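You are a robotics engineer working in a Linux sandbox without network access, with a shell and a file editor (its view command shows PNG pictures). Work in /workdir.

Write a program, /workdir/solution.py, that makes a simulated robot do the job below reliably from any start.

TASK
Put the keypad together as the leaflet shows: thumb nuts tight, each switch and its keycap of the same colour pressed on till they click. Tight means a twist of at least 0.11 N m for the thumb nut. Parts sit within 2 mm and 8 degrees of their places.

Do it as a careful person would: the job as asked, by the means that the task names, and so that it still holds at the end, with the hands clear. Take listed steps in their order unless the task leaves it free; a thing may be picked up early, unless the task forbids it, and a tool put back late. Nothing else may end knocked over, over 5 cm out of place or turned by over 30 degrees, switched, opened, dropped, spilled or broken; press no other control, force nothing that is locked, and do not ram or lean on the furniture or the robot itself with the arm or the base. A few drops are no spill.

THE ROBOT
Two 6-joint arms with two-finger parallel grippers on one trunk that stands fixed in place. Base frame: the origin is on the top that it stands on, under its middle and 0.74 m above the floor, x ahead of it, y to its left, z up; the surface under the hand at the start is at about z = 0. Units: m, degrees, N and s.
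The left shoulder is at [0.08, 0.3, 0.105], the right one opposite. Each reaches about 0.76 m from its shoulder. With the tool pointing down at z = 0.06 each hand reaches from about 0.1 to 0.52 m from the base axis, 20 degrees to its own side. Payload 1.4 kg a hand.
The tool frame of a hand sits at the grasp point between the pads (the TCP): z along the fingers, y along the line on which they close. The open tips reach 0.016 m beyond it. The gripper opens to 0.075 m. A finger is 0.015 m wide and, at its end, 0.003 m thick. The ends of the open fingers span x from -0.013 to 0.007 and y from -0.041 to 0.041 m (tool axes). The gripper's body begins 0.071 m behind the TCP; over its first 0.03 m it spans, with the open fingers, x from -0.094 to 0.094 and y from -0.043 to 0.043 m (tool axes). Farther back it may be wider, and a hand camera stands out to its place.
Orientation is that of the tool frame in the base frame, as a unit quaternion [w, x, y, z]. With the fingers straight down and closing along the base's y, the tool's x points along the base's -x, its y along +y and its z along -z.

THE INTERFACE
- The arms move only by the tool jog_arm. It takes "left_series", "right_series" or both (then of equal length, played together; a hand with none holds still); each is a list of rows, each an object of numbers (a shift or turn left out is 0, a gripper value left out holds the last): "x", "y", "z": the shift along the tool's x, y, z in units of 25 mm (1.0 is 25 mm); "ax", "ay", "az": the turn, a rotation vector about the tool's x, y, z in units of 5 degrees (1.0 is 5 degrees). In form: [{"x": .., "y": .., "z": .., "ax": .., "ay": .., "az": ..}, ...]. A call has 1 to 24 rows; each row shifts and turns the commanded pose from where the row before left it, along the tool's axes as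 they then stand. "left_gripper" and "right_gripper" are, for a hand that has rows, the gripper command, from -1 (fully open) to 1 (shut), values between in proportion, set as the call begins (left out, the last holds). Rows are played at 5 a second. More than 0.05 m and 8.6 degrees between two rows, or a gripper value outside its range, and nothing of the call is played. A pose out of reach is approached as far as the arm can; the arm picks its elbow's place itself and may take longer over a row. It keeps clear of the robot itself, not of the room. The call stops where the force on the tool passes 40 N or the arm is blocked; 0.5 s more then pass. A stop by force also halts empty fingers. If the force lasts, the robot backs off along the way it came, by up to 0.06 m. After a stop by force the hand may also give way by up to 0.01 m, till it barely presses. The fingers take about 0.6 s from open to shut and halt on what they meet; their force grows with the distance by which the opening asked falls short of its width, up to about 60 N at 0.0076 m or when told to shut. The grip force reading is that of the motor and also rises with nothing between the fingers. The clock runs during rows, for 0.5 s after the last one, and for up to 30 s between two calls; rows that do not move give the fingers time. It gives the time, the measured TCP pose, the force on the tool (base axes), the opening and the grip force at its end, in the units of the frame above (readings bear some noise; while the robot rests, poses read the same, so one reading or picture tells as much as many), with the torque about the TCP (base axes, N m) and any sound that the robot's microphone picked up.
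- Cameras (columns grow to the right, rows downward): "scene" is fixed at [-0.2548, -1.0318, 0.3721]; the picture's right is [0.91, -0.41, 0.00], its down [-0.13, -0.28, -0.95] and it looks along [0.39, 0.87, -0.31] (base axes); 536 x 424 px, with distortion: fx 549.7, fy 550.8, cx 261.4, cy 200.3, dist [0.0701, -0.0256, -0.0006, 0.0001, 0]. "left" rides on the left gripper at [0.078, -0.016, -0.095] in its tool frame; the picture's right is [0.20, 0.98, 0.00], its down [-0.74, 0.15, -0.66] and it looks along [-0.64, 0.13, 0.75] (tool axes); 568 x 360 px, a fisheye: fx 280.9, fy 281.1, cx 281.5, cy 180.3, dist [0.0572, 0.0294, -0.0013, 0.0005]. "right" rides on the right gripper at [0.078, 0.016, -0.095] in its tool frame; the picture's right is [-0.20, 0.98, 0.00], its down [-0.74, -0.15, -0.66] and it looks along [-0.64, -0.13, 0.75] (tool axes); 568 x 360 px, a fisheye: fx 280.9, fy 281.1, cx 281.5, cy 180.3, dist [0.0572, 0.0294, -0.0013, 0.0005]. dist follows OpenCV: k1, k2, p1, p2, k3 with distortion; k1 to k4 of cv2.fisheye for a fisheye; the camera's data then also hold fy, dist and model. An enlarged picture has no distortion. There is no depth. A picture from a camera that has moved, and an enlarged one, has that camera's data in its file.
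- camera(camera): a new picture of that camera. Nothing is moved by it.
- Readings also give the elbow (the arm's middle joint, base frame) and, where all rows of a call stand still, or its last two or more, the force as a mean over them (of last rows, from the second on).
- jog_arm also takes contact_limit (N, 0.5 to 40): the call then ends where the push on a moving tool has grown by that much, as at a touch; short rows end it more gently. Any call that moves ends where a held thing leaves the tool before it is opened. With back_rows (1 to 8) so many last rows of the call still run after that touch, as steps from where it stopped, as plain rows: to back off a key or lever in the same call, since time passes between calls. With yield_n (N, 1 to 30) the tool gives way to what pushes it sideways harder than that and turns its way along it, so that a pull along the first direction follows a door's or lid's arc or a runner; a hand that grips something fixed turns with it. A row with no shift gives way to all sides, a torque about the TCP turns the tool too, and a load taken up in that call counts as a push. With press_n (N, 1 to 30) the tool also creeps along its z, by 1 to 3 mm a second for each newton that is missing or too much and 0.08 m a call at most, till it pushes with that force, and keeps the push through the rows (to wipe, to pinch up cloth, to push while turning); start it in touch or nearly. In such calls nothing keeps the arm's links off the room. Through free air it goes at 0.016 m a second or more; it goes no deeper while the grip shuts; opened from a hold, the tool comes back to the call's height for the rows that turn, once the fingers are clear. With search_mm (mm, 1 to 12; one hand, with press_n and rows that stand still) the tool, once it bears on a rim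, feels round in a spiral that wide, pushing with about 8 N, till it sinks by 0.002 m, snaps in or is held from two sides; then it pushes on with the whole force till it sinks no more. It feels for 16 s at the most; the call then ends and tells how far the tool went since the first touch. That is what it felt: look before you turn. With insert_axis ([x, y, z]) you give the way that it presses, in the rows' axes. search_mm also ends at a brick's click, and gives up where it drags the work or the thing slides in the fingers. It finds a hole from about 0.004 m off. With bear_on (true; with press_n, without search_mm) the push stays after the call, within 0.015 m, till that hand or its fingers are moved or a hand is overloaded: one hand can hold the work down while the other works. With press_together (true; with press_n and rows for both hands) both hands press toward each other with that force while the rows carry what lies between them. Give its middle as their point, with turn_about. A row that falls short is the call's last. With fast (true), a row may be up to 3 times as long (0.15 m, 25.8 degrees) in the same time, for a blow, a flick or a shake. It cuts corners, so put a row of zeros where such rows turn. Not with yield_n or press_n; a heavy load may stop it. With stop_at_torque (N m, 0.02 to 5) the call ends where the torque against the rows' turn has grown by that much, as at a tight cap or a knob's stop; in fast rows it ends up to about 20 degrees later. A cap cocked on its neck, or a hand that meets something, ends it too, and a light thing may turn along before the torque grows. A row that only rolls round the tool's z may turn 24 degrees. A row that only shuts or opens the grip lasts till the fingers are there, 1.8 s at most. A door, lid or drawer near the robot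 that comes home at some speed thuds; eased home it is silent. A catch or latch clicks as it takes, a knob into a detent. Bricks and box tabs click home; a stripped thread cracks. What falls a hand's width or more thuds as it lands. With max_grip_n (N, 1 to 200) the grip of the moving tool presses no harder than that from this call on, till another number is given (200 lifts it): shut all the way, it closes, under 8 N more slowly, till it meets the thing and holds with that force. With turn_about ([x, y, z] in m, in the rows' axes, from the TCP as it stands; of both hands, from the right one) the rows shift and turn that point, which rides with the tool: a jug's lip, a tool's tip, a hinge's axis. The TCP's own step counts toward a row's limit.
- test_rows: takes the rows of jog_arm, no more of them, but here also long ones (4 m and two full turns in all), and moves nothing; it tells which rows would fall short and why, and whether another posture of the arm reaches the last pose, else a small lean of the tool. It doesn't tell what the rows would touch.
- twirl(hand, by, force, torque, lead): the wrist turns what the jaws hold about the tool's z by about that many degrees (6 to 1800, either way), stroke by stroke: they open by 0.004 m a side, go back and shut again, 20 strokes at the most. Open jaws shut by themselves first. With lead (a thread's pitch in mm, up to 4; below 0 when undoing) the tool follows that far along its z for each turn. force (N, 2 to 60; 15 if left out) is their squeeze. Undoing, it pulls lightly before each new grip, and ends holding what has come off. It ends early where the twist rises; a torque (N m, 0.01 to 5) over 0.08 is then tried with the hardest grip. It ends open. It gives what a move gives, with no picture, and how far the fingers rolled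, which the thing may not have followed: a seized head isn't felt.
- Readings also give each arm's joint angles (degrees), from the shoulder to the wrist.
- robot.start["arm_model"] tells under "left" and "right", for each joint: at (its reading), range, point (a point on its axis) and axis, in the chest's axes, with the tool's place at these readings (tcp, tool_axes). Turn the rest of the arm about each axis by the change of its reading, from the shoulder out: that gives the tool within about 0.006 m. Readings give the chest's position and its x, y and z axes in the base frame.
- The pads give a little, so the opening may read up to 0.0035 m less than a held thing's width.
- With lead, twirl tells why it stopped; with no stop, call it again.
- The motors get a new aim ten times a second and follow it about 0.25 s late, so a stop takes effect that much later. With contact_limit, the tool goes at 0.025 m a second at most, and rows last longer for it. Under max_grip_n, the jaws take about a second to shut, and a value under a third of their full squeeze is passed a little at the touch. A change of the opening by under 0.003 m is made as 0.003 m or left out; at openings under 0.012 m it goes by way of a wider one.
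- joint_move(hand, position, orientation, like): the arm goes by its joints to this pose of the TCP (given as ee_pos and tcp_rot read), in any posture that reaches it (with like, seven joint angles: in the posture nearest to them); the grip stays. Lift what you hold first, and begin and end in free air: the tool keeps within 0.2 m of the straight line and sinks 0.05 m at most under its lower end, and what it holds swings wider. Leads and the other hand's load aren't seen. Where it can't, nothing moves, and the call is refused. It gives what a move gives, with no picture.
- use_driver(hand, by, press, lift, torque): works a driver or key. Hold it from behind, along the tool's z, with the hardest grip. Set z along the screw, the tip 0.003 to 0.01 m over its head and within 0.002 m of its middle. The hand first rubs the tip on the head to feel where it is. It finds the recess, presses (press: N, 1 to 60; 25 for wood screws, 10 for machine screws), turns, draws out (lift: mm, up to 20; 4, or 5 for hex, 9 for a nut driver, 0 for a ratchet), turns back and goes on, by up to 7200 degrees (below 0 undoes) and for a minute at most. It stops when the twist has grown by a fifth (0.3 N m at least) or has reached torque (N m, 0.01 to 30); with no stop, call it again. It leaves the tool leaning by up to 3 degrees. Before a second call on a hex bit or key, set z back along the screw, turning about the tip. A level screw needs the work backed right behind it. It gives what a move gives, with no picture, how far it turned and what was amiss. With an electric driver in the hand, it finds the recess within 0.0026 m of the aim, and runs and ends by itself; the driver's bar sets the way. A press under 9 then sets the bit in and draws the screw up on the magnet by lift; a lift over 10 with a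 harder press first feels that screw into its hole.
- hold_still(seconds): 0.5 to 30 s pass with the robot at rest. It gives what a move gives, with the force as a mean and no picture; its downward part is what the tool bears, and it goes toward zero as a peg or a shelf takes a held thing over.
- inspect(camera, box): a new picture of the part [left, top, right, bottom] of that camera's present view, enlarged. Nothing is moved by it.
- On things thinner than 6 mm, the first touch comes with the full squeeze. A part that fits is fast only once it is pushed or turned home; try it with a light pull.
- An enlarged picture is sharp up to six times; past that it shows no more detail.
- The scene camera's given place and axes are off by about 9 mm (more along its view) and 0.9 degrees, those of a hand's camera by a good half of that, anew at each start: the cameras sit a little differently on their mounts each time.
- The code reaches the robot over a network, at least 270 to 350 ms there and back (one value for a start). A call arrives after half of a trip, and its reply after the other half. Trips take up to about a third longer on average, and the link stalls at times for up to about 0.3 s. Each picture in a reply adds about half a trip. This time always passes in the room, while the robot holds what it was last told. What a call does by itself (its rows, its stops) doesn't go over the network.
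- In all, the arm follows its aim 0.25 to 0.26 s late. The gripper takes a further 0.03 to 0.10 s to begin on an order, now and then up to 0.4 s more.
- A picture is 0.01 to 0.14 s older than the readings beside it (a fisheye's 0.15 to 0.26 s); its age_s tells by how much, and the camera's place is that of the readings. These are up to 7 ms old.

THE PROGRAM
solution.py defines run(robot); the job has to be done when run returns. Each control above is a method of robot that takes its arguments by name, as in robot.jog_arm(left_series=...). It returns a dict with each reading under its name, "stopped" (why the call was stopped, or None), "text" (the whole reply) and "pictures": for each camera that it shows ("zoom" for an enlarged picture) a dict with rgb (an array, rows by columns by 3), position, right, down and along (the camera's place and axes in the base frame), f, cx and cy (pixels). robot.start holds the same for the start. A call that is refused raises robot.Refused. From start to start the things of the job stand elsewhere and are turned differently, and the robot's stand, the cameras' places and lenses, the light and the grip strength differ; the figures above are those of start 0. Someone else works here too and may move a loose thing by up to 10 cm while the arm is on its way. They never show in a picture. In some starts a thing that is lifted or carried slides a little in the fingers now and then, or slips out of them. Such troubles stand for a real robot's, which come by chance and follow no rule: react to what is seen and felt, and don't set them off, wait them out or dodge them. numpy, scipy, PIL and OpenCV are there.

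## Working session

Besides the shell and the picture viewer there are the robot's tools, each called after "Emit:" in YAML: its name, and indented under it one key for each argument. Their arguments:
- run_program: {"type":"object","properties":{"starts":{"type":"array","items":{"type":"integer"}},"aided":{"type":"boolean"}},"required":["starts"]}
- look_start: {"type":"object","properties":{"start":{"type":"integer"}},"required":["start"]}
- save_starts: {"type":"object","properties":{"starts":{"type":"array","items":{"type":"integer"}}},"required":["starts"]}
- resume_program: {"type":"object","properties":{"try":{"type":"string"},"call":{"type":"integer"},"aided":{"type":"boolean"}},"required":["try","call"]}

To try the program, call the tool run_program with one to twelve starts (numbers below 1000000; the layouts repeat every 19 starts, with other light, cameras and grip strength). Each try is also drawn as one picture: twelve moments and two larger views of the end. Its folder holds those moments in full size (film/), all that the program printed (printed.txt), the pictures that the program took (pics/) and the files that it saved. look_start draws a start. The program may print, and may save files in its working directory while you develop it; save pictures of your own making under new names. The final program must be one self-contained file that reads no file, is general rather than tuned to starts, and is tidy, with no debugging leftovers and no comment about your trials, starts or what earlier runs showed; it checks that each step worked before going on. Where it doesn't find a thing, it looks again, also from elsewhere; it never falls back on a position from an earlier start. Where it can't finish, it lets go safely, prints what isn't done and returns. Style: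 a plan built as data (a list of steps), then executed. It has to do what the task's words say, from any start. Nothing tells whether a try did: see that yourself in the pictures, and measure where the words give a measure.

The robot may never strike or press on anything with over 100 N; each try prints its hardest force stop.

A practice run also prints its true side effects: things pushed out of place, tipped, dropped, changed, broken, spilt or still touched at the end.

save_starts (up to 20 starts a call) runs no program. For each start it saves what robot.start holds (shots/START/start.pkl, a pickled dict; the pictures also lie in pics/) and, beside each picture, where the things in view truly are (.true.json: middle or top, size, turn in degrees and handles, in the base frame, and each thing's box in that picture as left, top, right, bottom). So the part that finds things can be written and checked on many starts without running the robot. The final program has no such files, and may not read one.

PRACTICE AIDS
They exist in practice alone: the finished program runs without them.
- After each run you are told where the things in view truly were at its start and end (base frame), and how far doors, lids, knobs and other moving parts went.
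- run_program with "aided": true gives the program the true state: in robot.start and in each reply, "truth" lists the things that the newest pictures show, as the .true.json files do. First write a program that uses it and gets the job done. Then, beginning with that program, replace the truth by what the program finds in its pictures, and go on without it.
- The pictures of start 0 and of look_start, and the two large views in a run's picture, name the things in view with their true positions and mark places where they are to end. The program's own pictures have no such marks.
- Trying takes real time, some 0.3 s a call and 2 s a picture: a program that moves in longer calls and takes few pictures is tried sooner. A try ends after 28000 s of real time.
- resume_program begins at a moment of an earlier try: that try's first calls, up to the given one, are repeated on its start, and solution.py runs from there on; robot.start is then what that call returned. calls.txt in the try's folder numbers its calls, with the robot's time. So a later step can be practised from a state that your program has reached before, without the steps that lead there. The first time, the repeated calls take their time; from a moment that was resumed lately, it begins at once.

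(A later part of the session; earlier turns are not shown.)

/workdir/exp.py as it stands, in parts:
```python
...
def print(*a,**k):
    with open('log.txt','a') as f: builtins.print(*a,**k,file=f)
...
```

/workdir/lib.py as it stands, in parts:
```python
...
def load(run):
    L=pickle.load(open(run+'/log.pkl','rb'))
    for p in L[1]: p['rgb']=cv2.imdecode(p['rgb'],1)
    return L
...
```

View /workdir/v/a.png

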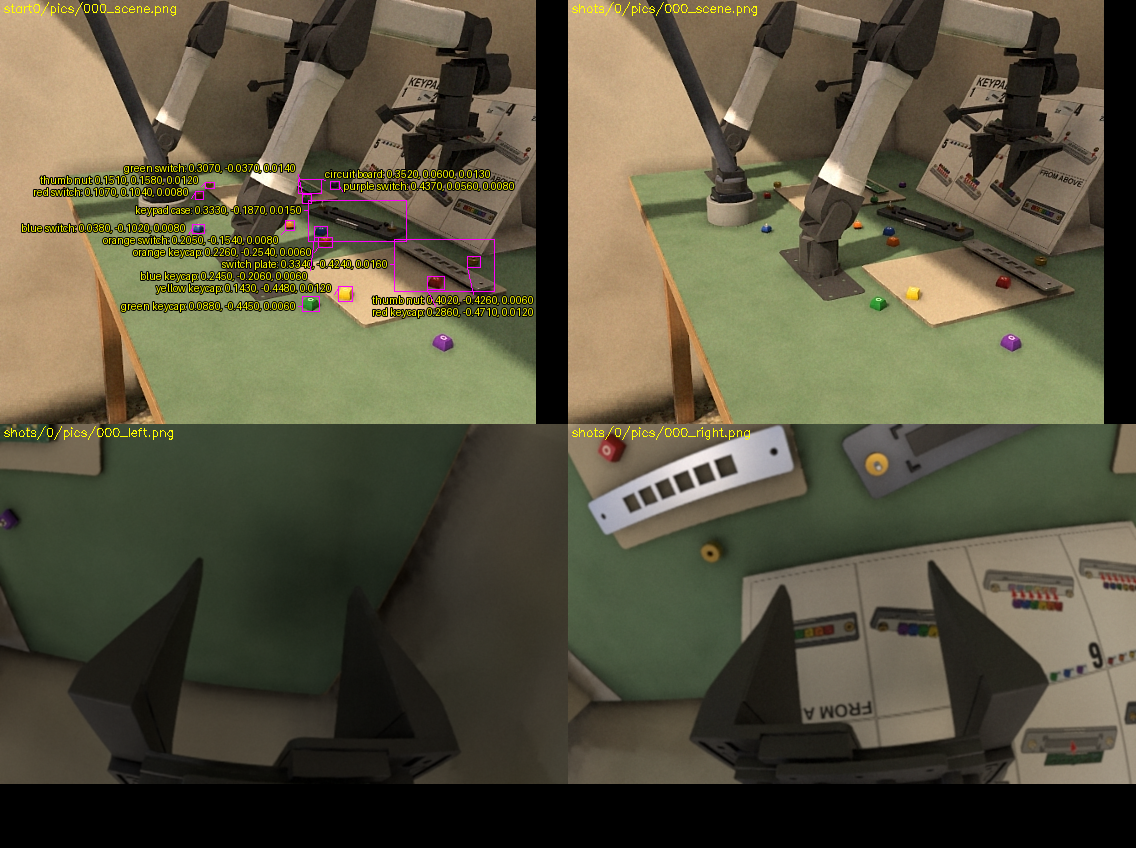

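```bash
cd /workdir; ls runs/027_start10 runs/027_start10/pics | head -40; head -20 runs/027_start10/calls.txt; cat x_switch.py; python - <<'E'
from lib import *
L=load('runs/008_start2')
print(type(L),len(L)); print([ (p['tag'],p['rgb'].shape) for p in L[1]][:60]); print(L[1][0].keys()); print(L[0] if not isinstance(L[0],dict) else L[0].keys())
E
du -sh runs; df -h /workdir | tail -1
```

```text
runs/027_start10:
calls.txt
film
film.png
log.txt
pics
printed.txt
solution.py
u.pkl

runs/027_start10/pics:
000_left.json
000_left.png
000_right.json
000_right.png
000_scene.json
000_scene.png
003_zoom.json
003_zoom.png
004_zoom.json
004_zoom.png
009_zoom.json
009_zoom.png
010_zoom.json
010_zoom.png
018_right.json
018_right.png
023_right.json
023_right.png
028_right.json
028_right.png
033_right.json
033_right.png
038_right.json
038_right.png
043_right.json
043_right.png
1 1.3 s jog_arm
2 2.6 s jog_arm
3 3.0 s inspect
4 3.6 s inspect
5 5.4 s jog_arm
6 6.9 s jog_arm
7 8.0 s jog_arm
8 8.4 s inspect
9 9.0 s inspect
10 10.7 s jog_arm
11 14.1 s jog_arm
12 15.1 s jog_arm
13 16.4 s jog_arm
14 17.7 s jog_arm
15 18.0 s camera
16 19.7 s jog_arm
17 20.8 s jog_arm
18 22.1 s jog_arm
19 22.4 s camera
20 24.1 s jog_arm
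import sys; sys.path.insert(0,'/workdir')
from exp import *
from exp import print
def run(robot):
    s=S.load(robot,'/workdir/runs/021_start2/c_switch.pkl'); case=SH['case']; C=s.C; a=s.L; tr=s.link.truth
    ref=joined([(case,np.eye(4)),(SH['board'],shift(z=15.25*MM)),(SH['plate'],shift(z=18*MM)),(SH['nut'],shift(-86*MM,0,22*MM))])
    for kind,z,tip,lift,w in (('switch',17.5,4.5,6,0.016),('keycap',29,1.5,7,0.018)):
        P=tpose(tr['purple '+kind]); site=shift(HOLES[5]*MM,0,z*MM); g=grasp(0,tip,0)
        def good(k):
            try: return -abs(a.joints(P@turn(Z,90*k)@grasp(0,tip,0))[5])
            except TypeError: return -1e3
        if kind=='keycap':
            P=P@turn(Z,90*max(range(4),key=good))
            g=pick(s,a,kind,P,C@site,[grasp(0,tip,0)],w,kind,height=0,colour='purple',force=30)
            a.move(at_height(a.pose,0.075)); s.go(a,raised(C@site,0.025)@inv(a.grip))
        a.shut(200)
        C=sight(s,a,ref,C,colour='purple').T; C=align(s,a,ref,C,site,lift,colour='purple',tries=3); s.C=C; s.save('c_'+kind)
        axis=(a.read[:3,:3].T@-Z).tolist()
        a.play([{'z':0}]*4,press_n=25,search_mm=3,insert_axis=axis); print('  searched',rel(a,C@site),s.link.readings['left_ft_force'],s.link.readings['t'])
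        v=a.look(apply(C@site,(0,0,0.008)),0.025); s.dbg(v,[],'in'); s.truth('purple '+kind)
        a.play([{'z':0}]*2); print('  after',rel(a,C@site),s.link.readings['left_ft_force'])
        a.open(w+0.008); a.part=None; a.move(raised(C@site,0.045)@g); a.move(raised(C@site,0.03)@g); a.open(0.05)
        v=a.look(apply(C@site,(0,0,0.008)),0.025); s.dbg(v,[],'out'); s.truth('purple '+kind)
        a.shut(30); top=16.2 if kind=='switch' else 11.7; G=C@site@grasp(0,top,0); a.settle(raised(G,0.005))
        r=a.play([{'z':0}]*15,press_n=28,insert_axis=axis); print('  pressed',six(inv(G)@a.pose),s.link.readings['left_ft_force'])
        v=a.look(apply(C@site,(0,0,0.008)),0.025); s.dbg(v,[],'press'); s.truth('purple '+kind)
        a.move(raised(a.pose,0.03)); a.move(raised(C@site,0.03)@g); a.open(0.075)
        v=a.look(apply(C@site,(0,0,0.008)),0.025); s.dbg(v,[],'end'); s.truth('purple '+kind)
        ref=joined([(ref,np.eye(4)),(SH[kind],site)])
    s.save('c9')
<class 'tuple'> 5
[('fing', (568, 568, 3)), ('fing', (568, 568, 3)), ('fing', (568, 568, 3)), ('fing', (568, 568, 3)), ('fing', (568, 568, 3)), ('fing', (568, 568, 3)), ('survey', (360, 568, 3)), ('red switch', (568, 568, 3)), ('survey', (360, 568, 3)), ('thumb nut', (568, 568, 3)), ('yellow switch', (568, 568, 3)), ('purple switch', (568, 568, 3)), ('yellow keycap', (568, 568, 3)), ('blue keycap', (568, 568, 3)), ('purple keycap', (568, 568, 3)), ('survey', (360, 568, 3)), ('thumb nut', (568, 568, 3)), ('yellow switch', (568, 568, 3)), ('survey', (360, 568, 3)), ('keypad case', (568, 568, 3)), ('thumb nut', (568, 568, 3)), ('orange switch', (568, 568, 3)), ('red keycap', (568, 568, 3)), ('survey', (360, 568, 3)), ('green switch', (568, 568, 3)), ('blue switch', (568, 568, 3)), ('survey', (360, 568, 3)), ('orange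 keycap', (568, 568, 3)), ('green keycap', (568, 568, 3)), ('survey', (360, 568, 3)), ('circuit board', (568, 568, 3)), ('orange switch', (568, 568, 3)), ('purple switch', (568, 568, 3)), ('survey', (360, 568, 3)), ('survey', (360, 568, 3)), ('keypad case', (568, 568, 3)), ('switch plate', (568, 568, 3)), ('thumb nut', (568, 568, 3)), ('red keycap', (568, 568, 3)), ('survey', (360, 568, 3)), ('survey', (360, 568, 3)), ('green keycap', (568, 568, 3)), ('blue keycap', (568, 568, 3)), ('purple keycap', (568, 568, 3)), ('survey', (360, 568, 3)), ('purple keycap', (568, 568, 3)), ('thumb nut', (568, 568, 3)), ('green switch', (568, 568, 3)), ('orange switch', (568, 568, 3)), ('purple keycap', (568, 568, 3)), ('orange keycap', (568, 568, 3))]
dict_keys(['position', 'right', 'down', 'along', 'f', 'cx', 'cy', 'age_s', 'rgb', 'tag', 'hand', 'tcp', 'q', 'width', 'truth'])
[('jog_arm', {'left_series': [{'x': 0.9038080287695366, 'y': 0.007333233821149308, 'z': -0.47314784345898087, 'ax': -0.04631486530356502, 'ay': -0.2749258037455583, 'az': 0.040045784808538695}, {'x': 0.8922211991078064, 'y': 0.006150748568765528, 'z': -0.4946666666666666, 'ax': 0.0, 'ay': 0.0, 'az': 0.03949764382421665}, {'x': 0.8922370995458397, 'y': 0.003075392553064918, 'z': -0.4946666666666665, 'ax': 0.0, 'ay': 0.0, 'az': 0.039497643824216624}], 'right_series': [{'x': 0.9217809560899615, 'y': -0.007050824328937402, 'z': -0.37837481148909463, 'ax': 0.04634530386316752, 'ay': -0.3207615946439368, 'az': -0.03655532398235774}, {'x': 0.9108505595519341, 'y': -0.005709751936206089, 'z': -0.4039999999999999, 'ax': 0.0, 'ay': 0.0, 'az': -0.03591592491244219}, {'x': 0.9108639814518902, 'y': -0.002854889990681407, 'z': -0.4039999999999999, 'ax': 0.0, 'ay': 0.0, 'az': -0.03591592491244218}]}, {'stopped': None, 'text': "t: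 1.4\nleft_ee_pos: [0.3318, 0.2968, 0.15]\nleft_tcp_rot: [0.002, 0.005, 1.0, -0.001]\nleft_ft_force: [2.8, -0.2, 1.5]\nleft_torque: [-0.01, -0.02, 0.0]\nleft_grip_width: 0.075\nleft_gripper_force: 0.1\nleft_joint angles: [0.6, 9.6, 0.0, 88.4, 81.8, 89.9, 0.0]\nleft_elbow: [0.124, 0.299, 0.3649]\nright_ee_pos: [0.3291, -0.298, 0.1484]\nright_tcp_rot: [-0.002, -0.004, 1.0, 0.002]\nright_ft_force: [2.2, 0.6, 1.7]\nright_torque: [-0.01, 0.05, -0.06]\nright_grip_width: 0.075\nright_gripper_force: 0.1\nright_joint angles: [0.3, 9.3, 0.0, 89.3, 81.6, 89.8, -0.1]\nright_elbow: [0.1231, -0.3001, 0.3661]\nleft joints allow a turn about the tool's z of: [120.0, -120.0]\nright joints allow a turn about the tool's z of: [120.0, -120.0]\nchest position: [-0.0001, 0.0, 0.1052]\nchest axes: [[1.0, 0.0, 0.0], [0.0, 1.0, 0.0], [0.0, 0.0, 1.0]]", 't': 1.4, 'left_ee_pos': [0.3318, 0.2968, 0.15], 'left_tcp_rot': [0.002, 0.005, 1.0, -0.001], 'left_ft_force': [2.8, -0.2, 1.5], 'left_torque': [-0.01, -0.02, 0.0], 'left_grip_width': 0.075, 'left_gripper_force': 0.1, 'left_joint angles': [0.6, 9.6, 0.0, 88.4, 81.8, 89.9, 0.0], 'left_elbow': [0.124, 0.299, 0.3649], 'right_ee_pos': [0.3291, -0.298, 0.1484], 'right_tcp_rot': [-0.002, -0.004, 1.0, 0.002], 'right_ft_force': [2.2, 0.6, 1.7], 'right_torque': [-0.01, 0.05, -0.06], 'right_grip_width': 0.075, 'right_gripper_force': 0.1, 'right_joint angles': [0.3, 9.3, 0.0, 89.3, 81.6, 89.8, -0.1], 'right_elbow': [0.1231, -0.3001, 0.3661], "left joints allow a turn about the tool's z of": [120.0, -120.0], "right joints allow a turn about the tool's z of": [120.0, -120.0], 'chest position': [-0.0001, 0.0, 0.1052], 'chest axes': [[1.0, 0.0, 0.0], [0.0, 1.0, 0.0], [0.0, 0.0, 1.0]], 'truth': [{'name': 'keypad case', 'centre': [0.3, 0.07, 0.015], 'size': [0.204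, 0.054, 0.03], 'yaw': -90.0, 'tilt': 0, 'foot_top_z': [0.0, 0.03]}, {'name': 'circuit board', 'centre': [0.397, 0.344, 0.013], 'size': [0.126, 0.034, 0.005], 'yaw': -95.0, 'tilt': 0, 'foot_top_z': [0.011, 0.016]}, {'name': 'switch plate', 'centre': [0.347, -0.177, 0.016], 'size': [0.194, 0.034, 0.004], 'yaw': -92.0, 'tilt': 0, 'foot_top_z': [0.014, 0.018]}, {'name': 'thumb nut', 'centre': [0.249, 0.201, 0.006], 'size': [0.018, 0.018, 0.012], 'yaw': -30.0, 'tilt': 0, 'foot_top_z': [0.0, 0.012]}, {'name': 'thumb nut', 'centre': [0.364, -0.013, 0.006], 'size': [0.018, 0.018, 0.012], 'yaw': -152.0, 'tilt': 0, 'foot_top_z': [0.0, 0.012]}, {'name': 'orange switch', 'centre': [0.449, 0.172, 0.008], 'size': [0.016, 0.016, 0.016], 'yaw': -173.0, 'tilt': 0, 'foot_top_z': [0.0, 0.016]}, {'name': 'yellow switch', 'centre': [0.159, 0.279, 0.006], 'size': [0.016, 0.016, 0.016], 'yaw': -13.0, 'tilt': 114, 'foot_top_z': [-0.004, 0.017]}, {'name': 'green switch', 'centre': [0.39, 0.436, 0.014], 'size': [0.016, 0.016, 0.016], 'yaw': -4.0, 'tilt': 0, 'foot_top_z': [0.006, 0.022]}, {'name': 'blue switch', 'centre': [0.29, 0.214, 0.008], 'size': [0.016, 0.016, 0.016], 'yaw': -134.0, 'tilt': 0, 'foot_top_z': [0.0, 0.016]}, {'name': 'purple switch', 'centre': [0.107, 0.112, 0.008], 'size': [0.016, 0.016, 0.016], 'yaw': -5.0, 'tilt': 0, 'foot_top_z': [0.0, 0.016]}, {'name': 'red keycap', 'centre': [0.432, -0.024, 0.006], 'size': [0.018, 0.018, 0.012], 'yaw': 157.0, 'tilt': 0, 'foot_top_z': [0.0, 0.012]}, {'name': 'orange keycap', 'centre': [0.338, -0.312, 0.006], 'size': [0.018, 0.018, 0.012], 'yaw': 57.0, 'tilt': 0, 'foot_top_z': [0.0, 0.012]}, {'name': 'yellow keycap', 'centre': [0.244, 0.037, 0.006], 'size': [0.018, 0.018, 0.012], 'yaw': -173.0, 'tilt': 0, 'foot_top_z': [0.0, 0.012]}, {'name':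 'green keycap', 'centre': [0.202, -0.254, 0.012], 'size': [0.018, 0.018, 0.012], 'yaw': -58.0, 'tilt': 0, 'foot_top_z': [0.006, 0.018]}, {'name': 'blue keycap', 'centre': [0.132, -0.122, 0.01], 'size': [0.018, 0.018, 0.012], 'yaw': 120.0, 'tilt': 19, 'foot_top_z': [0.0, 0.019]}, {'name': 'purple keycap', 'centre': [0.166, -0.017, 0.006], 'size': [0.018, 0.018, 0.012], 'yaw': 84.0, 'tilt': 0, 'foot_top_z': [0.0, 0.012]}]}), ('jog_arm', {'left_series': [{'z': 0}], 'right_series': [{'z': 0}], 'left_gripper': -0.8666666666666669, 'right_gripper': -0.8666666666666669}, {'stopped': None, 'text': "t: 2.6\nleft_ee_pos: [0.3301, 0.2972, 0.1496]\nleft_tcp_rot: [0.0, 0.004, 1.0, -0.001]\nleft_ft_force: [1.0, 0.8, 0.6]\nleft_mean force: [2.21, 0.09, 1.3]\nleft_torque: [-0.01, 0.03, -0.03]\nleft_grip_width: 0.07\nleft_gripper_force: 0.1\nleft_joint angles: [0.6, 9.4, 0.0, 88.8, 81.8, 89.9, 0.0]\nleft_elbow: [0.1231, 0.2989, 0.3648]\nright_ee_pos: [0.3276, -0.2977, 0.1477]\nright_tcp_rot: [0.0, -0.004, 1.0, 0.001]\nright_ft_force: [0.3, -0.1, -0.3]\nright_mean force: [0.95, -0.26, 0.35]\nright_torque: [0.03, -0.03, -0.05]\nright_grip_width: 0.07\nright_gripper_force: 0.1\nright_joint angles: [0.4, 8.8, 0.0, 89.9, 81.3, 89.9, -0.1]\nright_elbow: [0.1202, -0.3, 0.3659]\nleft joints allow a turn about the tool's z of: [120.0, -120.0]\nright joints allow a turn about the tool's z of: [120.0, -120.0]\nchest position: [-0.0001, 0.0, 0.1052]\nchest axes: [[1.0, 0.0, 0.0], [0.0, 1.0, 0.0], [0.0, 0.0, 1.0]]", 't': 2.6, 'left_ee_pos': [0.3301, 0.2972, 0.1496], 'left_tcp_rot': [0.0, 0.004, 1.0, -0.001], 'left_ft_force': [1.0, 0.8, 0.6], 'left_mean force': [2.21, 0.09, 1.3], 'left_torque': [-0.01, 0.03, -0.03], 'left_grip_width': 0.07, 'left_gripper_force': 0.1, 'left_joint angles': [0.6, 9.4, 0.0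, 88.8, 81.8, 89.9, 0.0], 'left_elbow': [0.1231, 0.2989, 0.3648], 'right_ee_pos': [0.3276, -0.2977, 0.1477], 'right_tcp_rot': [0.0, -0.004, 1.0, 0.001], 'right_ft_force': [0.3, -0.1, -0.3], 'right_mean force': [0.95, -0.26, 0.35], 'right_torque': [0.03, -0.03, -0.05], 'right_grip_width': 0.07, 'right_gripper_force': 0.1, 'right_joint angles': [0.4, 8.8, 0.0, 89.9, 81.3, 89.9, -0.1], 'right_elbow': [0.1202, -0.3, 0.3659], "left joints allow a turn about the tool's z of": [120.0, -120.0], "right joints allow a turn about the tool's z of": [120.0, -120.0], 'chest position': [-0.0001, 0.0, 0.1052], 'chest axes': [[1.0, 0.0, 0.0], [0.0, 1.0, 0.0], [0.0, 0.0, 1.0]], 'truth': [{'name': 'keypad case', 'centre': [0.3, 0.07, 0.015], 'size': [0.204, 0.054, 0.03], 'yaw': -90.0, 'tilt': 0, 'foot_top_z': [0.0, 0.03]}, {'name': 'circuit board', 'centre': [0.397, 0.344, 0.013], 'size': [0.126, 0.034, 0.005], 'yaw': -95.0, 'tilt': 0, 'foot_top_z': [0.011, 0.016]}, {'name': 'switch plate', 'centre': [0.347, -0.177, 0.016], 'size': [0.194, 0.034, 0.004], 'yaw': -92.0, 'tilt': 0, 'foot_top_z': [0.014, 0.018]}, {'name': 'thumb nut', 'centre': [0.249, 0.201, 0.006], 'size': [0.018, 0.018, 0.012], 'yaw': -30.0, 'tilt': 0, 'foot_top_z': [0.0, 0.012]}, {'name': 'thumb nut', 'centre': [0.364, -0.013, 0.006], 'size': [0.018, 0.018, 0.012], 'yaw': -152.0, 'tilt': 0, 'foot_top_z': [0.0, 0.012]}, {'name': 'orange switch', 'centre': [0.449, 0.172, 0.008], 'size': [0.016, 0.016, 0.016], 'yaw': -173.0, 'tilt': 0, 'foot_top_z': [0.0, 0.016]}, {'name': 'yellow switch', 'centre': [0.159, 0.279, 0.006], 'size': [0.016, 0.016, 0.016], 'yaw': -13.0, 'tilt': 114, 'foot_top_z': [-0.004, 0.017]}, {'name': 'green switch', 'centre': [0.39, 0.436, 0.014], 'size': [0.016, 0.016, 0.016], 'yaw': -4.0, 'tilt': 0, 'foot_top_z':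 [0.006, 0.022]}, {'name': 'blue switch', 'centre': [0.29, 0.214, 0.008], 'size': [0.016, 0.016, 0.016], 'yaw': -134.0, 'tilt': 0, 'foot_top_z': [0.0, 0.016]}, {'name': 'purple switch', 'centre': [0.107, 0.112, 0.008], 'size': [0.016, 0.016, 0.016], 'yaw': -5.0, 'tilt': 0, 'foot_top_z': [0.0, 0.016]}, {'name': 'red keycap', 'centre': [0.432, -0.024, 0.006], 'size': [0.018, 0.018, 0.012], 'yaw': 157.0, 'tilt': 0, 'foot_top_z': [0.0, 0.012]}, {'name': 'orange keycap', 'centre': [0.338, -0.312, 0.006], 'size': [0.018, 0.018, 0.012], 'yaw': 57.0, 'tilt': 0, 'foot_top_z': [0.0, 0.012]}, {'name': 'yellow keycap', 'centre': [0.244, 0.037, 0.006], 'size': [0.018, 0.018, 0.012], 'yaw': -173.0, 'tilt': 0, 'foot_top_z': [0.0, 0.012]}, {'name': 'green keycap', 'centre': [0.202, -0.254, 0.012], 'size': [0.018, 0.018, 0.012], 'yaw': -58.0, 'tilt': 0, 'foot_top_z': [0.006, 0.018]}, {'name': 'blue keycap', 'centre': [0.132, -0.122, 0.01], 'size': [0.018, 0.018, 0.012], 'yaw': 120.0, 'tilt': 19, 'foot_top_z': [0.0, 0.019]}, {'name': 'purple keycap', 'centre': [0.166, -0.017, 0.006], 'size': [0.018, 0.018, 0.012], 'yaw': 84.0, 'tilt': 0, 'foot_top_z': [0.0, 0.012]}]}), ('inspect', {'camera': 'left', 'box': [150, 92, 260, 202]}, {'stopped': None, 'text': '4.65 times; it has an f, cx and cy of its own', '4.65 times; it has an f, cx and cy of its own': '', 'truth': [{'name': 'keypad case', 'centre': [0.3, 0.07, 0.015], 'size': [0.204, 0.054, 0.03], 'yaw': -90.0, 'tilt': 0, 'foot_top_z': [0.0, 0.03]}, {'name': 'circuit board', 'centre': [0.397, 0.344, 0.013], 'size': [0.126, 0.034, 0.005], 'yaw': -95.0, 'tilt': 0, 'foot_top_z': [0.011, 0.016]}, {'name': 'switch plate', 'centre': [0.347, -0.177, 0.016], 'size': [0.194, 0.034, 0.004], 'yaw': -92.0, 'tilt': 0, 'foot_top_z': [0.014, 0.018]}, {'name':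 'thumb nut', 'centre': [0.249, 0.201, 0.006], 'size': [0.018, 0.018, 0.012], 'yaw': -30.0, 'tilt': 0, 'foot_top_z': [0.0, 0.012]}, {'name': 'thumb nut', 'centre': [0.364, -0.013, 0.006], 'size': [0.018, 0.018, 0.012], 'yaw': -152.0, 'tilt': 0, 'foot_top_z': [0.0, 0.012]}, {'name'< truncated 265630 characters >orque': [-0.01, 0.02, 0.01], 'right_grip_width': 0.0032, 'right_gripper_force': 0.1, 'right_joint angles': [-5.7, 6.5, 0.0, 113.5, 59.6, 90.2, 53.1], 'right_elbow': [0.11, -0.305, 0.367], "right joints allow a turn about the tool's z of": [60.0, -180.0], 'chest position': [-0.0001, 0.0, 0.1052], 'chest axes': [[1.0, 0.0, 0.0], [0.0, 1.0, 0.0], [0.0, 0.0, 1.0]], 'truth': [{'name': 'keypad case', 'centre': [0.3, 0.07, 0.015], 'size': [0.204, 0.054, 0.03], 'yaw': -90.0, 'tilt': 0, 'foot_top_z': [0.0, 0.03]}, {'name': 'circuit board', 'centre': [0.397, 0.344, 0.013], 'size': [0.126, 0.034, 0.005], 'yaw': -95.0, 'tilt': 0, 'foot_top_z': [0.011, 0.016]}, {'name': 'switch plate', 'centre': [0.347, -0.177, 0.016], 'size': [0.194, 0.034, 0.004], 'yaw': -92.0, 'tilt': 0, 'foot_top_z': [0.014, 0.018]}, {'name': 'thumb nut', 'centre': [0.249, 0.201, 0.006], 'size': [0.018, 0.018, 0.012], 'yaw': -30.0, 'tilt': 0, 'foot_top_z': [0.0, 0.012]}, {'name': 'thumb nut', 'centre': [0.364, -0.013, 0.006], 'size': [0.018, 0.018, 0.012], 'yaw': -152.0, 'tilt': 0, 'foot_top_z': [0.0, 0.012]}, {'name': 'red switch', 'centre': [0.119, 0.365, 0.008], 'size': [0.016, 0.016, 0.016], 'yaw': -171.0, 'tilt': 0, 'foot_top_z': [0.0, 0.016]}, {'name': 'orange switch', 'centre': [0.449, 0.172, 0.008], 'size': [0.016, 0.016, 0.016], 'yaw': -173.0, 'tilt': 0, 'foot_top_z': [0.0, 0.016]}, {'name': 'yellow switch', 'centre': [0.159, 0.279, 0.006], 'size': [0.016, 0.016, 0.016], 'yaw': -13.0, 'tilt': 114,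 'foot_top_z': [-0.004, 0.017]}, {'name': 'blue switch', 'centre': [0.29, 0.214, 0.008], 'size': [0.016, 0.016, 0.016], 'yaw': -134.0, 'tilt': 0, 'foot_top_z': [0.0, 0.016]}, {'name': 'purple switch', 'centre': [0.107, 0.112, 0.008], 'size': [0.016, 0.016, 0.016], 'yaw': -5.0, 'tilt': 0, 'foot_top_z': [0.0, 0.016]}, {'name': 'red keycap', 'centre': [0.432, -0.024, 0.006], 'size': [0.018, 0.018, 0.012], 'yaw': 157.0, 'tilt': 0, 'foot_top_z': [0.0, 0.012]}, {'name': 'orange keycap', 'centre': [0.338, -0.312, 0.006], 'size': [0.018, 0.018, 0.012], 'yaw': 57.0, 'tilt': 0, 'foot_top_z': [0.0, 0.012]}, {'name': 'yellow keycap', 'centre': [0.244, 0.037, 0.006], 'size': [0.018, 0.018, 0.012], 'yaw': -173.0, 'tilt': 0, 'foot_top_z': [0.0, 0.012]}, {'name': 'green keycap', 'centre': [0.202, -0.254, 0.012], 'size': [0.018, 0.018, 0.012], 'yaw': -58.0, 'tilt': 0, 'foot_top_z': [0.006, 0.018]}, {'name': 'blue keycap', 'centre': [0.132, -0.122, 0.01], 'size': [0.018, 0.018, 0.012], 'yaw': 120.0, 'tilt': 19, 'foot_top_z': [0.0, 0.019]}, {'name': 'purple keycap', 'centre': [0.166, -0.017, 0.006], 'size': [0.018, 0.018, 0.012], 'yaw': 84.0, 'tilt': 0, 'foot_top_z': [0.0, 0.012]}]}), ('inspect', {'camera': 'right', 'box': [223, 90, 343, 210]}, {'stopped': None, 'text': '4.54 times; it has an f, cx and cy of its own', '4.54 times; it has an f, cx and cy of its own': '', 'truth': [{'name': 'keypad case', 'centre': [0.3, 0.07, 0.015], 'size': [0.204, 0.054, 0.03], 'yaw': -90.0, 'tilt': 0, 'foot_top_z': [0.0, 0.03]}, {'name': 'circuit board', 'centre': [0.397, 0.344, 0.013], 'size': [0.126, 0.034, 0.005], 'yaw': -95.0, 'tilt': 0, 'foot_top_z': [0.011, 0.016]}, {'name': 'switch plate', 'centre': [0.347, -0.177, 0.016], 'size': [0.194, 0.034, 0.004], 'yaw': -92.0, 'tilt': 0, 'foot_top_z': [0.014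, 0.018]}, {'name': 'thumb nut', 'centre': [0.249, 0.201, 0.006], 'size': [0.018, 0.018, 0.012], 'yaw': -30.0, 'tilt': 0, 'foot_top_z': [0.0, 0.012]}, {'name': 'thumb nut', 'centre': [0.364, -0.013, 0.006], 'size': [0.018, 0.018, 0.012], 'yaw': -152.0, 'tilt': 0, 'foot_top_z': [0.0, 0.012]}, {'name': 'red switch', 'centre': [0.119, 0.365, 0.008], 'size': [0.016, 0.016, 0.016], 'yaw': -171.0, 'tilt': 0, 'foot_top_z': [0.0, 0.016]}, {'name': 'orange switch', 'centre': [0.449, 0.172, 0.008], 'size': [0.016, 0.016, 0.016], 'yaw': -173.0, 'tilt': 0, 'foot_top_z': [0.0, 0.016]}, {'name': 'yellow switch', 'centre': [0.159, 0.279, 0.006], 'size': [0.016, 0.016, 0.016], 'yaw': -13.0, 'tilt': 114, 'foot_top_z': [-0.004, 0.017]}, {'name': 'blue switch', 'centre': [0.29, 0.214, 0.008], 'size': [0.016, 0.016, 0.016], 'yaw': -134.0, 'tilt': 0, 'foot_top_z': [0.0, 0.016]}, {'name': 'purple switch', 'centre': [0.107, 0.112, 0.008], 'size': [0.016, 0.016, 0.016], 'yaw': -5.0, 'tilt': 0, 'foot_top_z': [0.0, 0.016]}, {'name': 'red keycap', 'centre': [0.432, -0.024, 0.006], 'size': [0.018, 0.018, 0.012], 'yaw': 157.0, 'tilt': 0, 'foot_top_z': [0.0, 0.012]}, {'name': 'orange keycap', 'centre': [0.338, -0.312, 0.006], 'size': [0.018, 0.018, 0.012], 'yaw': 57.0, 'tilt': 0, 'foot_top_z': [0.0, 0.012]}, {'name': 'yellow keycap', 'centre': [0.244, 0.037, 0.006], 'size': [0.018, 0.018, 0.012], 'yaw': -173.0, 'tilt': 0, 'foot_top_z': [0.0, 0.012]}, {'name': 'green keycap', 'centre': [0.202, -0.254, 0.012], 'size': [0.018, 0.018, 0.012], 'yaw': -58.0, 'tilt': 0, 'foot_top_z': [0.006, 0.018]}, {'name': 'blue keycap', 'centre': [0.132, -0.122, 0.01], 'size': [0.018, 0.018, 0.012], 'yaw': 120.0, 'tilt': 19, 'foot_top_z': [0.0, 0.019]}, {'name': 'purple keycap', 'centre': [0.166, -0.017, 0.006], 'size':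 [0.018, 0.018, 0.012], 'yaw': 84.0, 'tilt': 0, 'foot_top_z': [0.0, 0.012]}]}), ('jog_arm', {'right_series': [{'x': 0.0, 'y': 0.0, 'z': -0.40000000000000036, 'ax': 0.0, 'ay': 0.0, 'az': 0.0}, {'x': 0.0, 'y': 0.0, 'z': -0.40000000000000036, 'ax': 0.0, 'ay': 0.0, 'az': 0.0}, {'x': 0.0, 'y': 0.0, 'z': -0.3999999999999998, 'ax': 0.0, 'ay': 0.0, 'az': 0.0}]}, {'stopped': None, 'text': "t: 100.1\nleft_ee_pos: [0.3157, 0.3929, 0.1297]\nleft_tcp_rot: [-0.002, -0.173, 0.985, 0.004]\nleft_ft_force: [1.8, 0.1, 0.3]\nleft_torque: [0.03, -0.03, 0.03]\nleft_grip_width: 0.003\nleft_gripper_force: 0.0\nleft_joint angles: [-19.7, 9.7, 0.0, 93.0, 77.4, 90.5, 0.2]\nleft_elbow: [0.121, 0.3221, 0.3651]\nright_ee_pos: [0.3271, -0.2917, 0.0828]\nright_tcp_rot: [-0.001, 0.492, 0.871, -0.003]\nright_ft_force: [0.2, 0.3, 0.3]\nright_torque: [0.0, -0.02, -0.02]\nright_grip_width: 0.0032\nright_gripper_force: 0.2\nright_joint angles: [-5.6, 5.1, 0.0, 108.9, 66.2, 90.2, 53.2]\nright_elbow: [0.103, -0.304, 0.368]\nright joints allow a turn about the tool's z of: [60.0, -180.0]\nchest position: [-0.0001, 0.0, 0.1052]\nchest axes: [[1.0, 0.0, 0.0], [0.0, 1.0, 0.0], [0.0, 0.0, 1.0]]", 't': 100.1, 'left_ee_pos': [0.3157, 0.3929, 0.1297], 'left_tcp_rot': [-0.002, -0.173, 0.985, 0.004], 'left_ft_force': [1.8, 0.1, 0.3], 'left_torque': [0.03, -0.03, 0.03], 'left_grip_width': 0.003, 'left_gripper_force': 0.0, 'left_joint angles': [-19.7, 9.7, 0.0, 93.0, 77.4, 90.5, 0.2], 'left_elbow': [0.121, 0.3221, 0.3651], 'right_ee_pos': [0.3271, -0.2917, 0.0828], 'right_tcp_rot': [-0.001, 0.492, 0.871, -0.003], 'right_ft_force': [0.2, 0.3, 0.3], 'right_torque': [0.0, -0.02, -0.02], 'right_grip_width': 0.0032, 'right_gripper_force': 0.2, 'right_joint angles': [-5.6, 5.1, 0.0, 108.9, 66.2, 90.2, 53.2], 'right_elbow': [0.103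, -0.304, 0.368], "right joints allow a turn about the tool's z of": [60.0, -180.0], 'chest position': [-0.0001, 0.0, 0.1052], 'chest axes': [[1.0, 0.0, 0.0], [0.0, 1.0, 0.0], [0.0, 0.0, 1.0]], 'truth': [{'name': 'keypad case', 'centre': [0.3, 0.07, 0.015], 'size': [0.204, 0.054, 0.03], 'yaw': -90.0, 'tilt': 0, 'foot_top_z': [0.0, 0.03]}, {'name': 'circuit board', 'centre': [0.397, 0.344, 0.013], 'size': [0.126, 0.034, 0.005], 'yaw': -95.0, 'tilt': 0, 'foot_top_z': [0.011, 0.016]}, {'name': 'switch plate', 'centre': [0.347, -0.177, 0.016], 'size': [0.194, 0.034, 0.004], 'yaw': -92.0, 'tilt': 0, 'foot_top_z': [0.014, 0.018]}, {'name': 'thumb nut', 'centre': [0.249, 0.201, 0.006], 'size': [0.018, 0.018, 0.012], 'yaw': -30.0, 'tilt': 0, 'foot_top_z': [0.0, 0.012]}, {'name': 'thumb nut', 'centre': [0.364, -0.013, 0.006], 'size': [0.018, 0.018, 0.012], 'yaw': -152.0, 'tilt': 0, 'foot_top_z': [0.0, 0.012]}, {'name': 'red switch', 'centre': [0.119, 0.365, 0.008], 'size': [0.016, 0.016, 0.016], 'yaw': -171.0, 'tilt': 0, 'foot_top_z': [0.0, 0.016]}, {'name': 'orange switch', 'centre': [0.449, 0.172, 0.008], 'size': [0.016, 0.016, 0.016], 'yaw': -173.0, 'tilt': 0, 'foot_top_z': [0.0, 0.016]}, {'name': 'yellow switch', 'centre': [0.159, 0.279, 0.006], 'size': [0.016, 0.016, 0.016], 'yaw': -13.0, 'tilt': 114, 'foot_top_z': [-0.004, 0.017]}, {'name': 'blue switch', 'centre': [0.29, 0.214, 0.008], 'size': [0.016, 0.016, 0.016], 'yaw': -134.0, 'tilt': 0, 'foot_top_z': [0.0, 0.016]}, {'name': 'purple switch', 'centre': [0.107, 0.112, 0.008], 'size': [0.016, 0.016, 0.016], 'yaw': -5.0, 'tilt': 0, 'foot_top_z': [0.0, 0.016]}, {'name': 'red keycap', 'centre': [0.432, -0.024, 0.006], 'size': [0.018, 0.018, 0.012], 'yaw': 157.0, 'tilt': 0, 'foot_top_z': [0.0, 0.012]}, {'name': 'orange keycap',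 'centre': [0.338, -0.312, 0.006], 'size': [0.018, 0.018, 0.012], 'yaw': 57.0, 'tilt': 0, 'foot_top_z': [0.0, 0.012]}, {'name': 'yellow keycap', 'centre': [0.244, 0.037, 0.006], 'size': [0.018, 0.018, 0.012], 'yaw': -173.0, 'tilt': 0, 'foot_top_z': [0.0, 0.012]}, {'name': 'green keycap', 'centre': [0.202, -0.254, 0.012], 'size': [0.018, 0.018, 0.012], 'yaw': -58.0, 'tilt': 0, 'foot_top_z': [0.006, 0.018]}, {'name': 'blue keycap', 'centre': [0.132, -0.122, 0.01], 'size': [0.018, 0.018, 0.012], 'yaw': 120.0, 'tilt': 19, 'foot_top_z': [0.0, 0.019]}, {'name': 'purple keycap', 'centre': [0.166, -0.017, 0.006], 'size': [0.018, 0.018, 0.012], 'yaw': 84.0, 'tilt': 0, 'foot_top_z': [0.0, 0.012]}]}), ('jog_arm', {'right_series': [{'x': -0.2941046860392115, 'y': -0.16537416582109005, 'z': -0.15000000000000013, 'ax': 0.0, 'ay': 0.0, 'az': -0.6475854248090427}, {'x': -0.27860177021766214, 'y': -0.1906868450802707, 'z': -0.14999999999999955, 'ax': 0.0, 'ay': 0.0, 'az': -0.6475854248090401}, {'x': -0.260924347340499, 'y': -0.21455353999969512, 'z': -0.15000000000000013, 'ax': 0.0, 'ay': 0.0, 'az': -0.6475854248090427}, {'x': -0.2412066824500456, 'y': -0.23678781499865084, 'z': -0.15000000000000013, 'ax': 0.0, 'ay': 0.0, 'az': -0.6475854248090422}, {'x': -0.21959899184948206, 'y': -0.2572156513911077, 'z': -0.15000000000000013, 'ax': 0.0, 'ay': 0.0, 'az': -0.6475854248090415}, {'x': -0.19626629895666806, 'y': -0.27567680916197146, 'z': -0.15000000000000013, 'ax': 0.0, 'ay': 0.0, 'az': -0.6475854248090424}, {'x': -0.17138717417359944, 'y': -0.2920260836658629, 'z': -0.14999999999999958, 'ax': 0.0, 'ay': 0.0, 'az': -0.6475854248090402}, {'x': -0.1451523683924388, 'y': -0.30613444739460083, 'z': -0.1500000000000001, 'ax': 0.0, 'ay': 0.0, 'az': -0.6475854248090428}, {'x': -0.11776335059388528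, 'y': -0.3178900678380482, 'z': -0.14999999999999955, 'ax': 0.0, 'ay': 0.0, 'az': -0.6475854248090422}, {'x': -0.08943076074871163, 'y': -0.3271991934117083, 'z': -0.15000000000000013, 'ax': 0.0, 'ay': 0.0, 'az': -0.6475854248090396}, {'x': -0.06037278990213838, 'y': -0.3339869004370228, 'z': -0.15000000000000013, 'ax': 0.0, 'ay': 0.0, 'az': -0.6475854248090427}, {'x': -0.030813499898630137, 'y': -0.3381976952277584, 'z': -0.15000000000000013, 'ax': 0.0, 'ay': 0.0, 'az': -0.6475854248090428}]}, {'stopped': None, 'text': "t: 103.4\nleft_ee_pos: [0.3157, 0.3928, 0.1297]\nleft_tcp_rot: [-0.002, -0.173, 0.985, 0.003]\nleft_ft_force: [0.7, 1.0, -0.2]\nleft_torque: [0.0, 0.0, -0.02]\nleft_grip_width: 0.003\nleft_gripper_force: 0.0\nleft_joint angles: [-19.7, 9.7, 0.0, 93.0, 77.4, 90.4, 0.2]\nleft_elbow: [0.121, 0.3221, 0.3651]\nright_ee_pos: [0.3141, -0.3904, 0.13]\nright_tcp_rot: [0.001, 0.175, 0.984, 0.0]\nright_ft_force: [-0.4, 1.3, -2.2]\nright_torque: [-0.02, -0.04, -0.04]\nright_grip_width: 0.0032\nright_gripper_force: 0.1\nright_joint angles: [-19.7, 8.9, 0.0, 93.8, 77.1, 90.0, 0.5]\nright_elbow: [0.1168, -0.3199, 0.3661]\nright joints allow a turn about the tool's z of: [120.0, -120.0]\nchest position: [-0.0001, 0.0, 0.1052]\nchest axes: [[1.0, 0.0, 0.0], [0.0, 1.0, 0.0], [0.0, 0.0, 1.0]]", 't': 103.4, 'left_ee_pos': [0.3157, 0.3928, 0.1297], 'left_tcp_rot': [-0.002, -0.173, 0.985, 0.003], 'left_ft_force': [0.7, 1.0, -0.2], 'left_torque': [0.0, 0.0, -0.02], 'left_grip_width': 0.003, 'left_gripper_force': 0.0, 'left_joint angles': [-19.7, 9.7, 0.0, 93.0, 77.4, 90.4, 0.2], 'left_elbow': [0.121, 0.3221, 0.3651], 'right_ee_pos': [0.3141, -0.3904, 0.13], 'right_tcp_rot': [0.001, 0.175, 0.984, 0.0], 'right_ft_force': [-0.4, 1.3, -2.2], 'right_torque': [-0.02, -0.04, -0.04],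 'right_grip_width': 0.0032, 'right_gripper_force': 0.1, 'right_joint angles': [-19.7, 8.9, 0.0, 93.8, 77.1, 90.0, 0.5], 'right_elbow': [0.1168, -0.3199, 0.3661], "right joints allow a turn about the tool's z of": [120.0, -120.0], 'chest position': [-0.0001, 0.0, 0.1052], 'chest axes': [[1.0, 0.0, 0.0], [0.0, 1.0, 0.0], [0.0, 0.0, 1.0]], 'truth': [{'name': 'keypad case', 'centre': [0.3, 0.07, 0.015], 'size': [0.204, 0.054, 0.03], 'yaw': -90.0, 'tilt': 0, 'foot_top_z': [0.0, 0.03]}, {'name': 'circuit board', 'centre': [0.397, 0.344, 0.013], 'size': [0.126, 0.034, 0.005], 'yaw': -95.0, 'tilt': 0, 'foot_top_z': [0.011, 0.016]}, {'name': 'switch plate', 'centre': [0.347, -0.177, 0.016], 'size': [0.194, 0.034, 0.004], 'yaw': -92.0, 'tilt': 0, 'foot_top_z': [0.014, 0.018]}, {'name': 'thumb nut', 'centre': [0.249, 0.201, 0.006], 'size': [0.018, 0.018, 0.012], 'yaw': -30.0, 'tilt': 0, 'foot_top_z': [0.0, 0.012]}, {'name': 'thumb nut', 'centre': [0.364, -0.013, 0.006], 'size': [0.018, 0.018, 0.012], 'yaw': -152.0, 'tilt': 0, 'foot_top_z': [0.0, 0.012]}, {'name': 'red switch', 'centre': [0.119, 0.365, 0.008], 'size': [0.016, 0.016, 0.016], 'yaw': -171.0, 'tilt': 0, 'foot_top_z': [0.0, 0.016]}, {'name': 'orange switch', 'centre': [0.449, 0.172, 0.008], 'size': [0.016, 0.016, 0.016], 'yaw': -173.0, 'tilt': 0, 'foot_top_z': [0.0, 0.016]}, {'name': 'yellow switch', 'centre': [0.159, 0.279, 0.006], 'size': [0.016, 0.016, 0.016], 'yaw': -13.0, 'tilt': 114, 'foot_top_z': [-0.004, 0.017]}, {'name': 'blue switch', 'centre': [0.29, 0.214, 0.008], 'size': [0.016, 0.016, 0.016], 'yaw': -134.0, 'tilt': 0, 'foot_top_z': [0.0, 0.016]}, {'name': 'purple switch', 'centre': [0.107, 0.112, 0.008], 'size': [0.016, 0.016, 0.016], 'yaw': -5.0, 'tilt': 0, 'foot_top_z': [0.0, 0.016]}, {'name': 'red keycap',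 'centre': [0.432, -0.024, 0.006], 'size': [0.018, 0.018, 0.012], 'yaw': 157.0, 'tilt': 0, 'foot_top_z': [0.0, 0.012]}, {'name': 'orange keycap', 'centre': [0.338, -0.312, 0.006], 'size': [0.018, 0.018, 0.012], 'yaw': 57.0, 'tilt': 0, 'foot_top_z': [0.0, 0.012]}, {'name': 'yellow keycap', 'centre': [0.244, 0.037, 0.006], 'size': [0.018, 0.018, 0.012], 'yaw': -173.0, 'tilt': 0, 'foot_top_z': [0.0, 0.012]}, {'name': 'green keycap', 'centre': [0.202, -0.254, 0.012], 'size': [0.018, 0.018, 0.012], 'yaw': -58.0, 'tilt': 0, 'foot_top_z': [0.006, 0.018]}, {'name': 'blue keycap', 'centre': [0.132, -0.122, 0.01], 'size': [0.018, 0.018, 0.012], 'yaw': 120.0, 'tilt': 19, 'foot_top_z': [0.0, 0.019]}, {'name': 'purple keycap', 'centre': [0.166, -0.017, 0.006], 'size': [0.018, 0.018, 0.012], 'yaw': 84.0, 'tilt': 0, 'foot_top_z': [0.0, 0.012]}]})]
806M	runs
/dev/vda        252G  2.3G   79G   3% /
```

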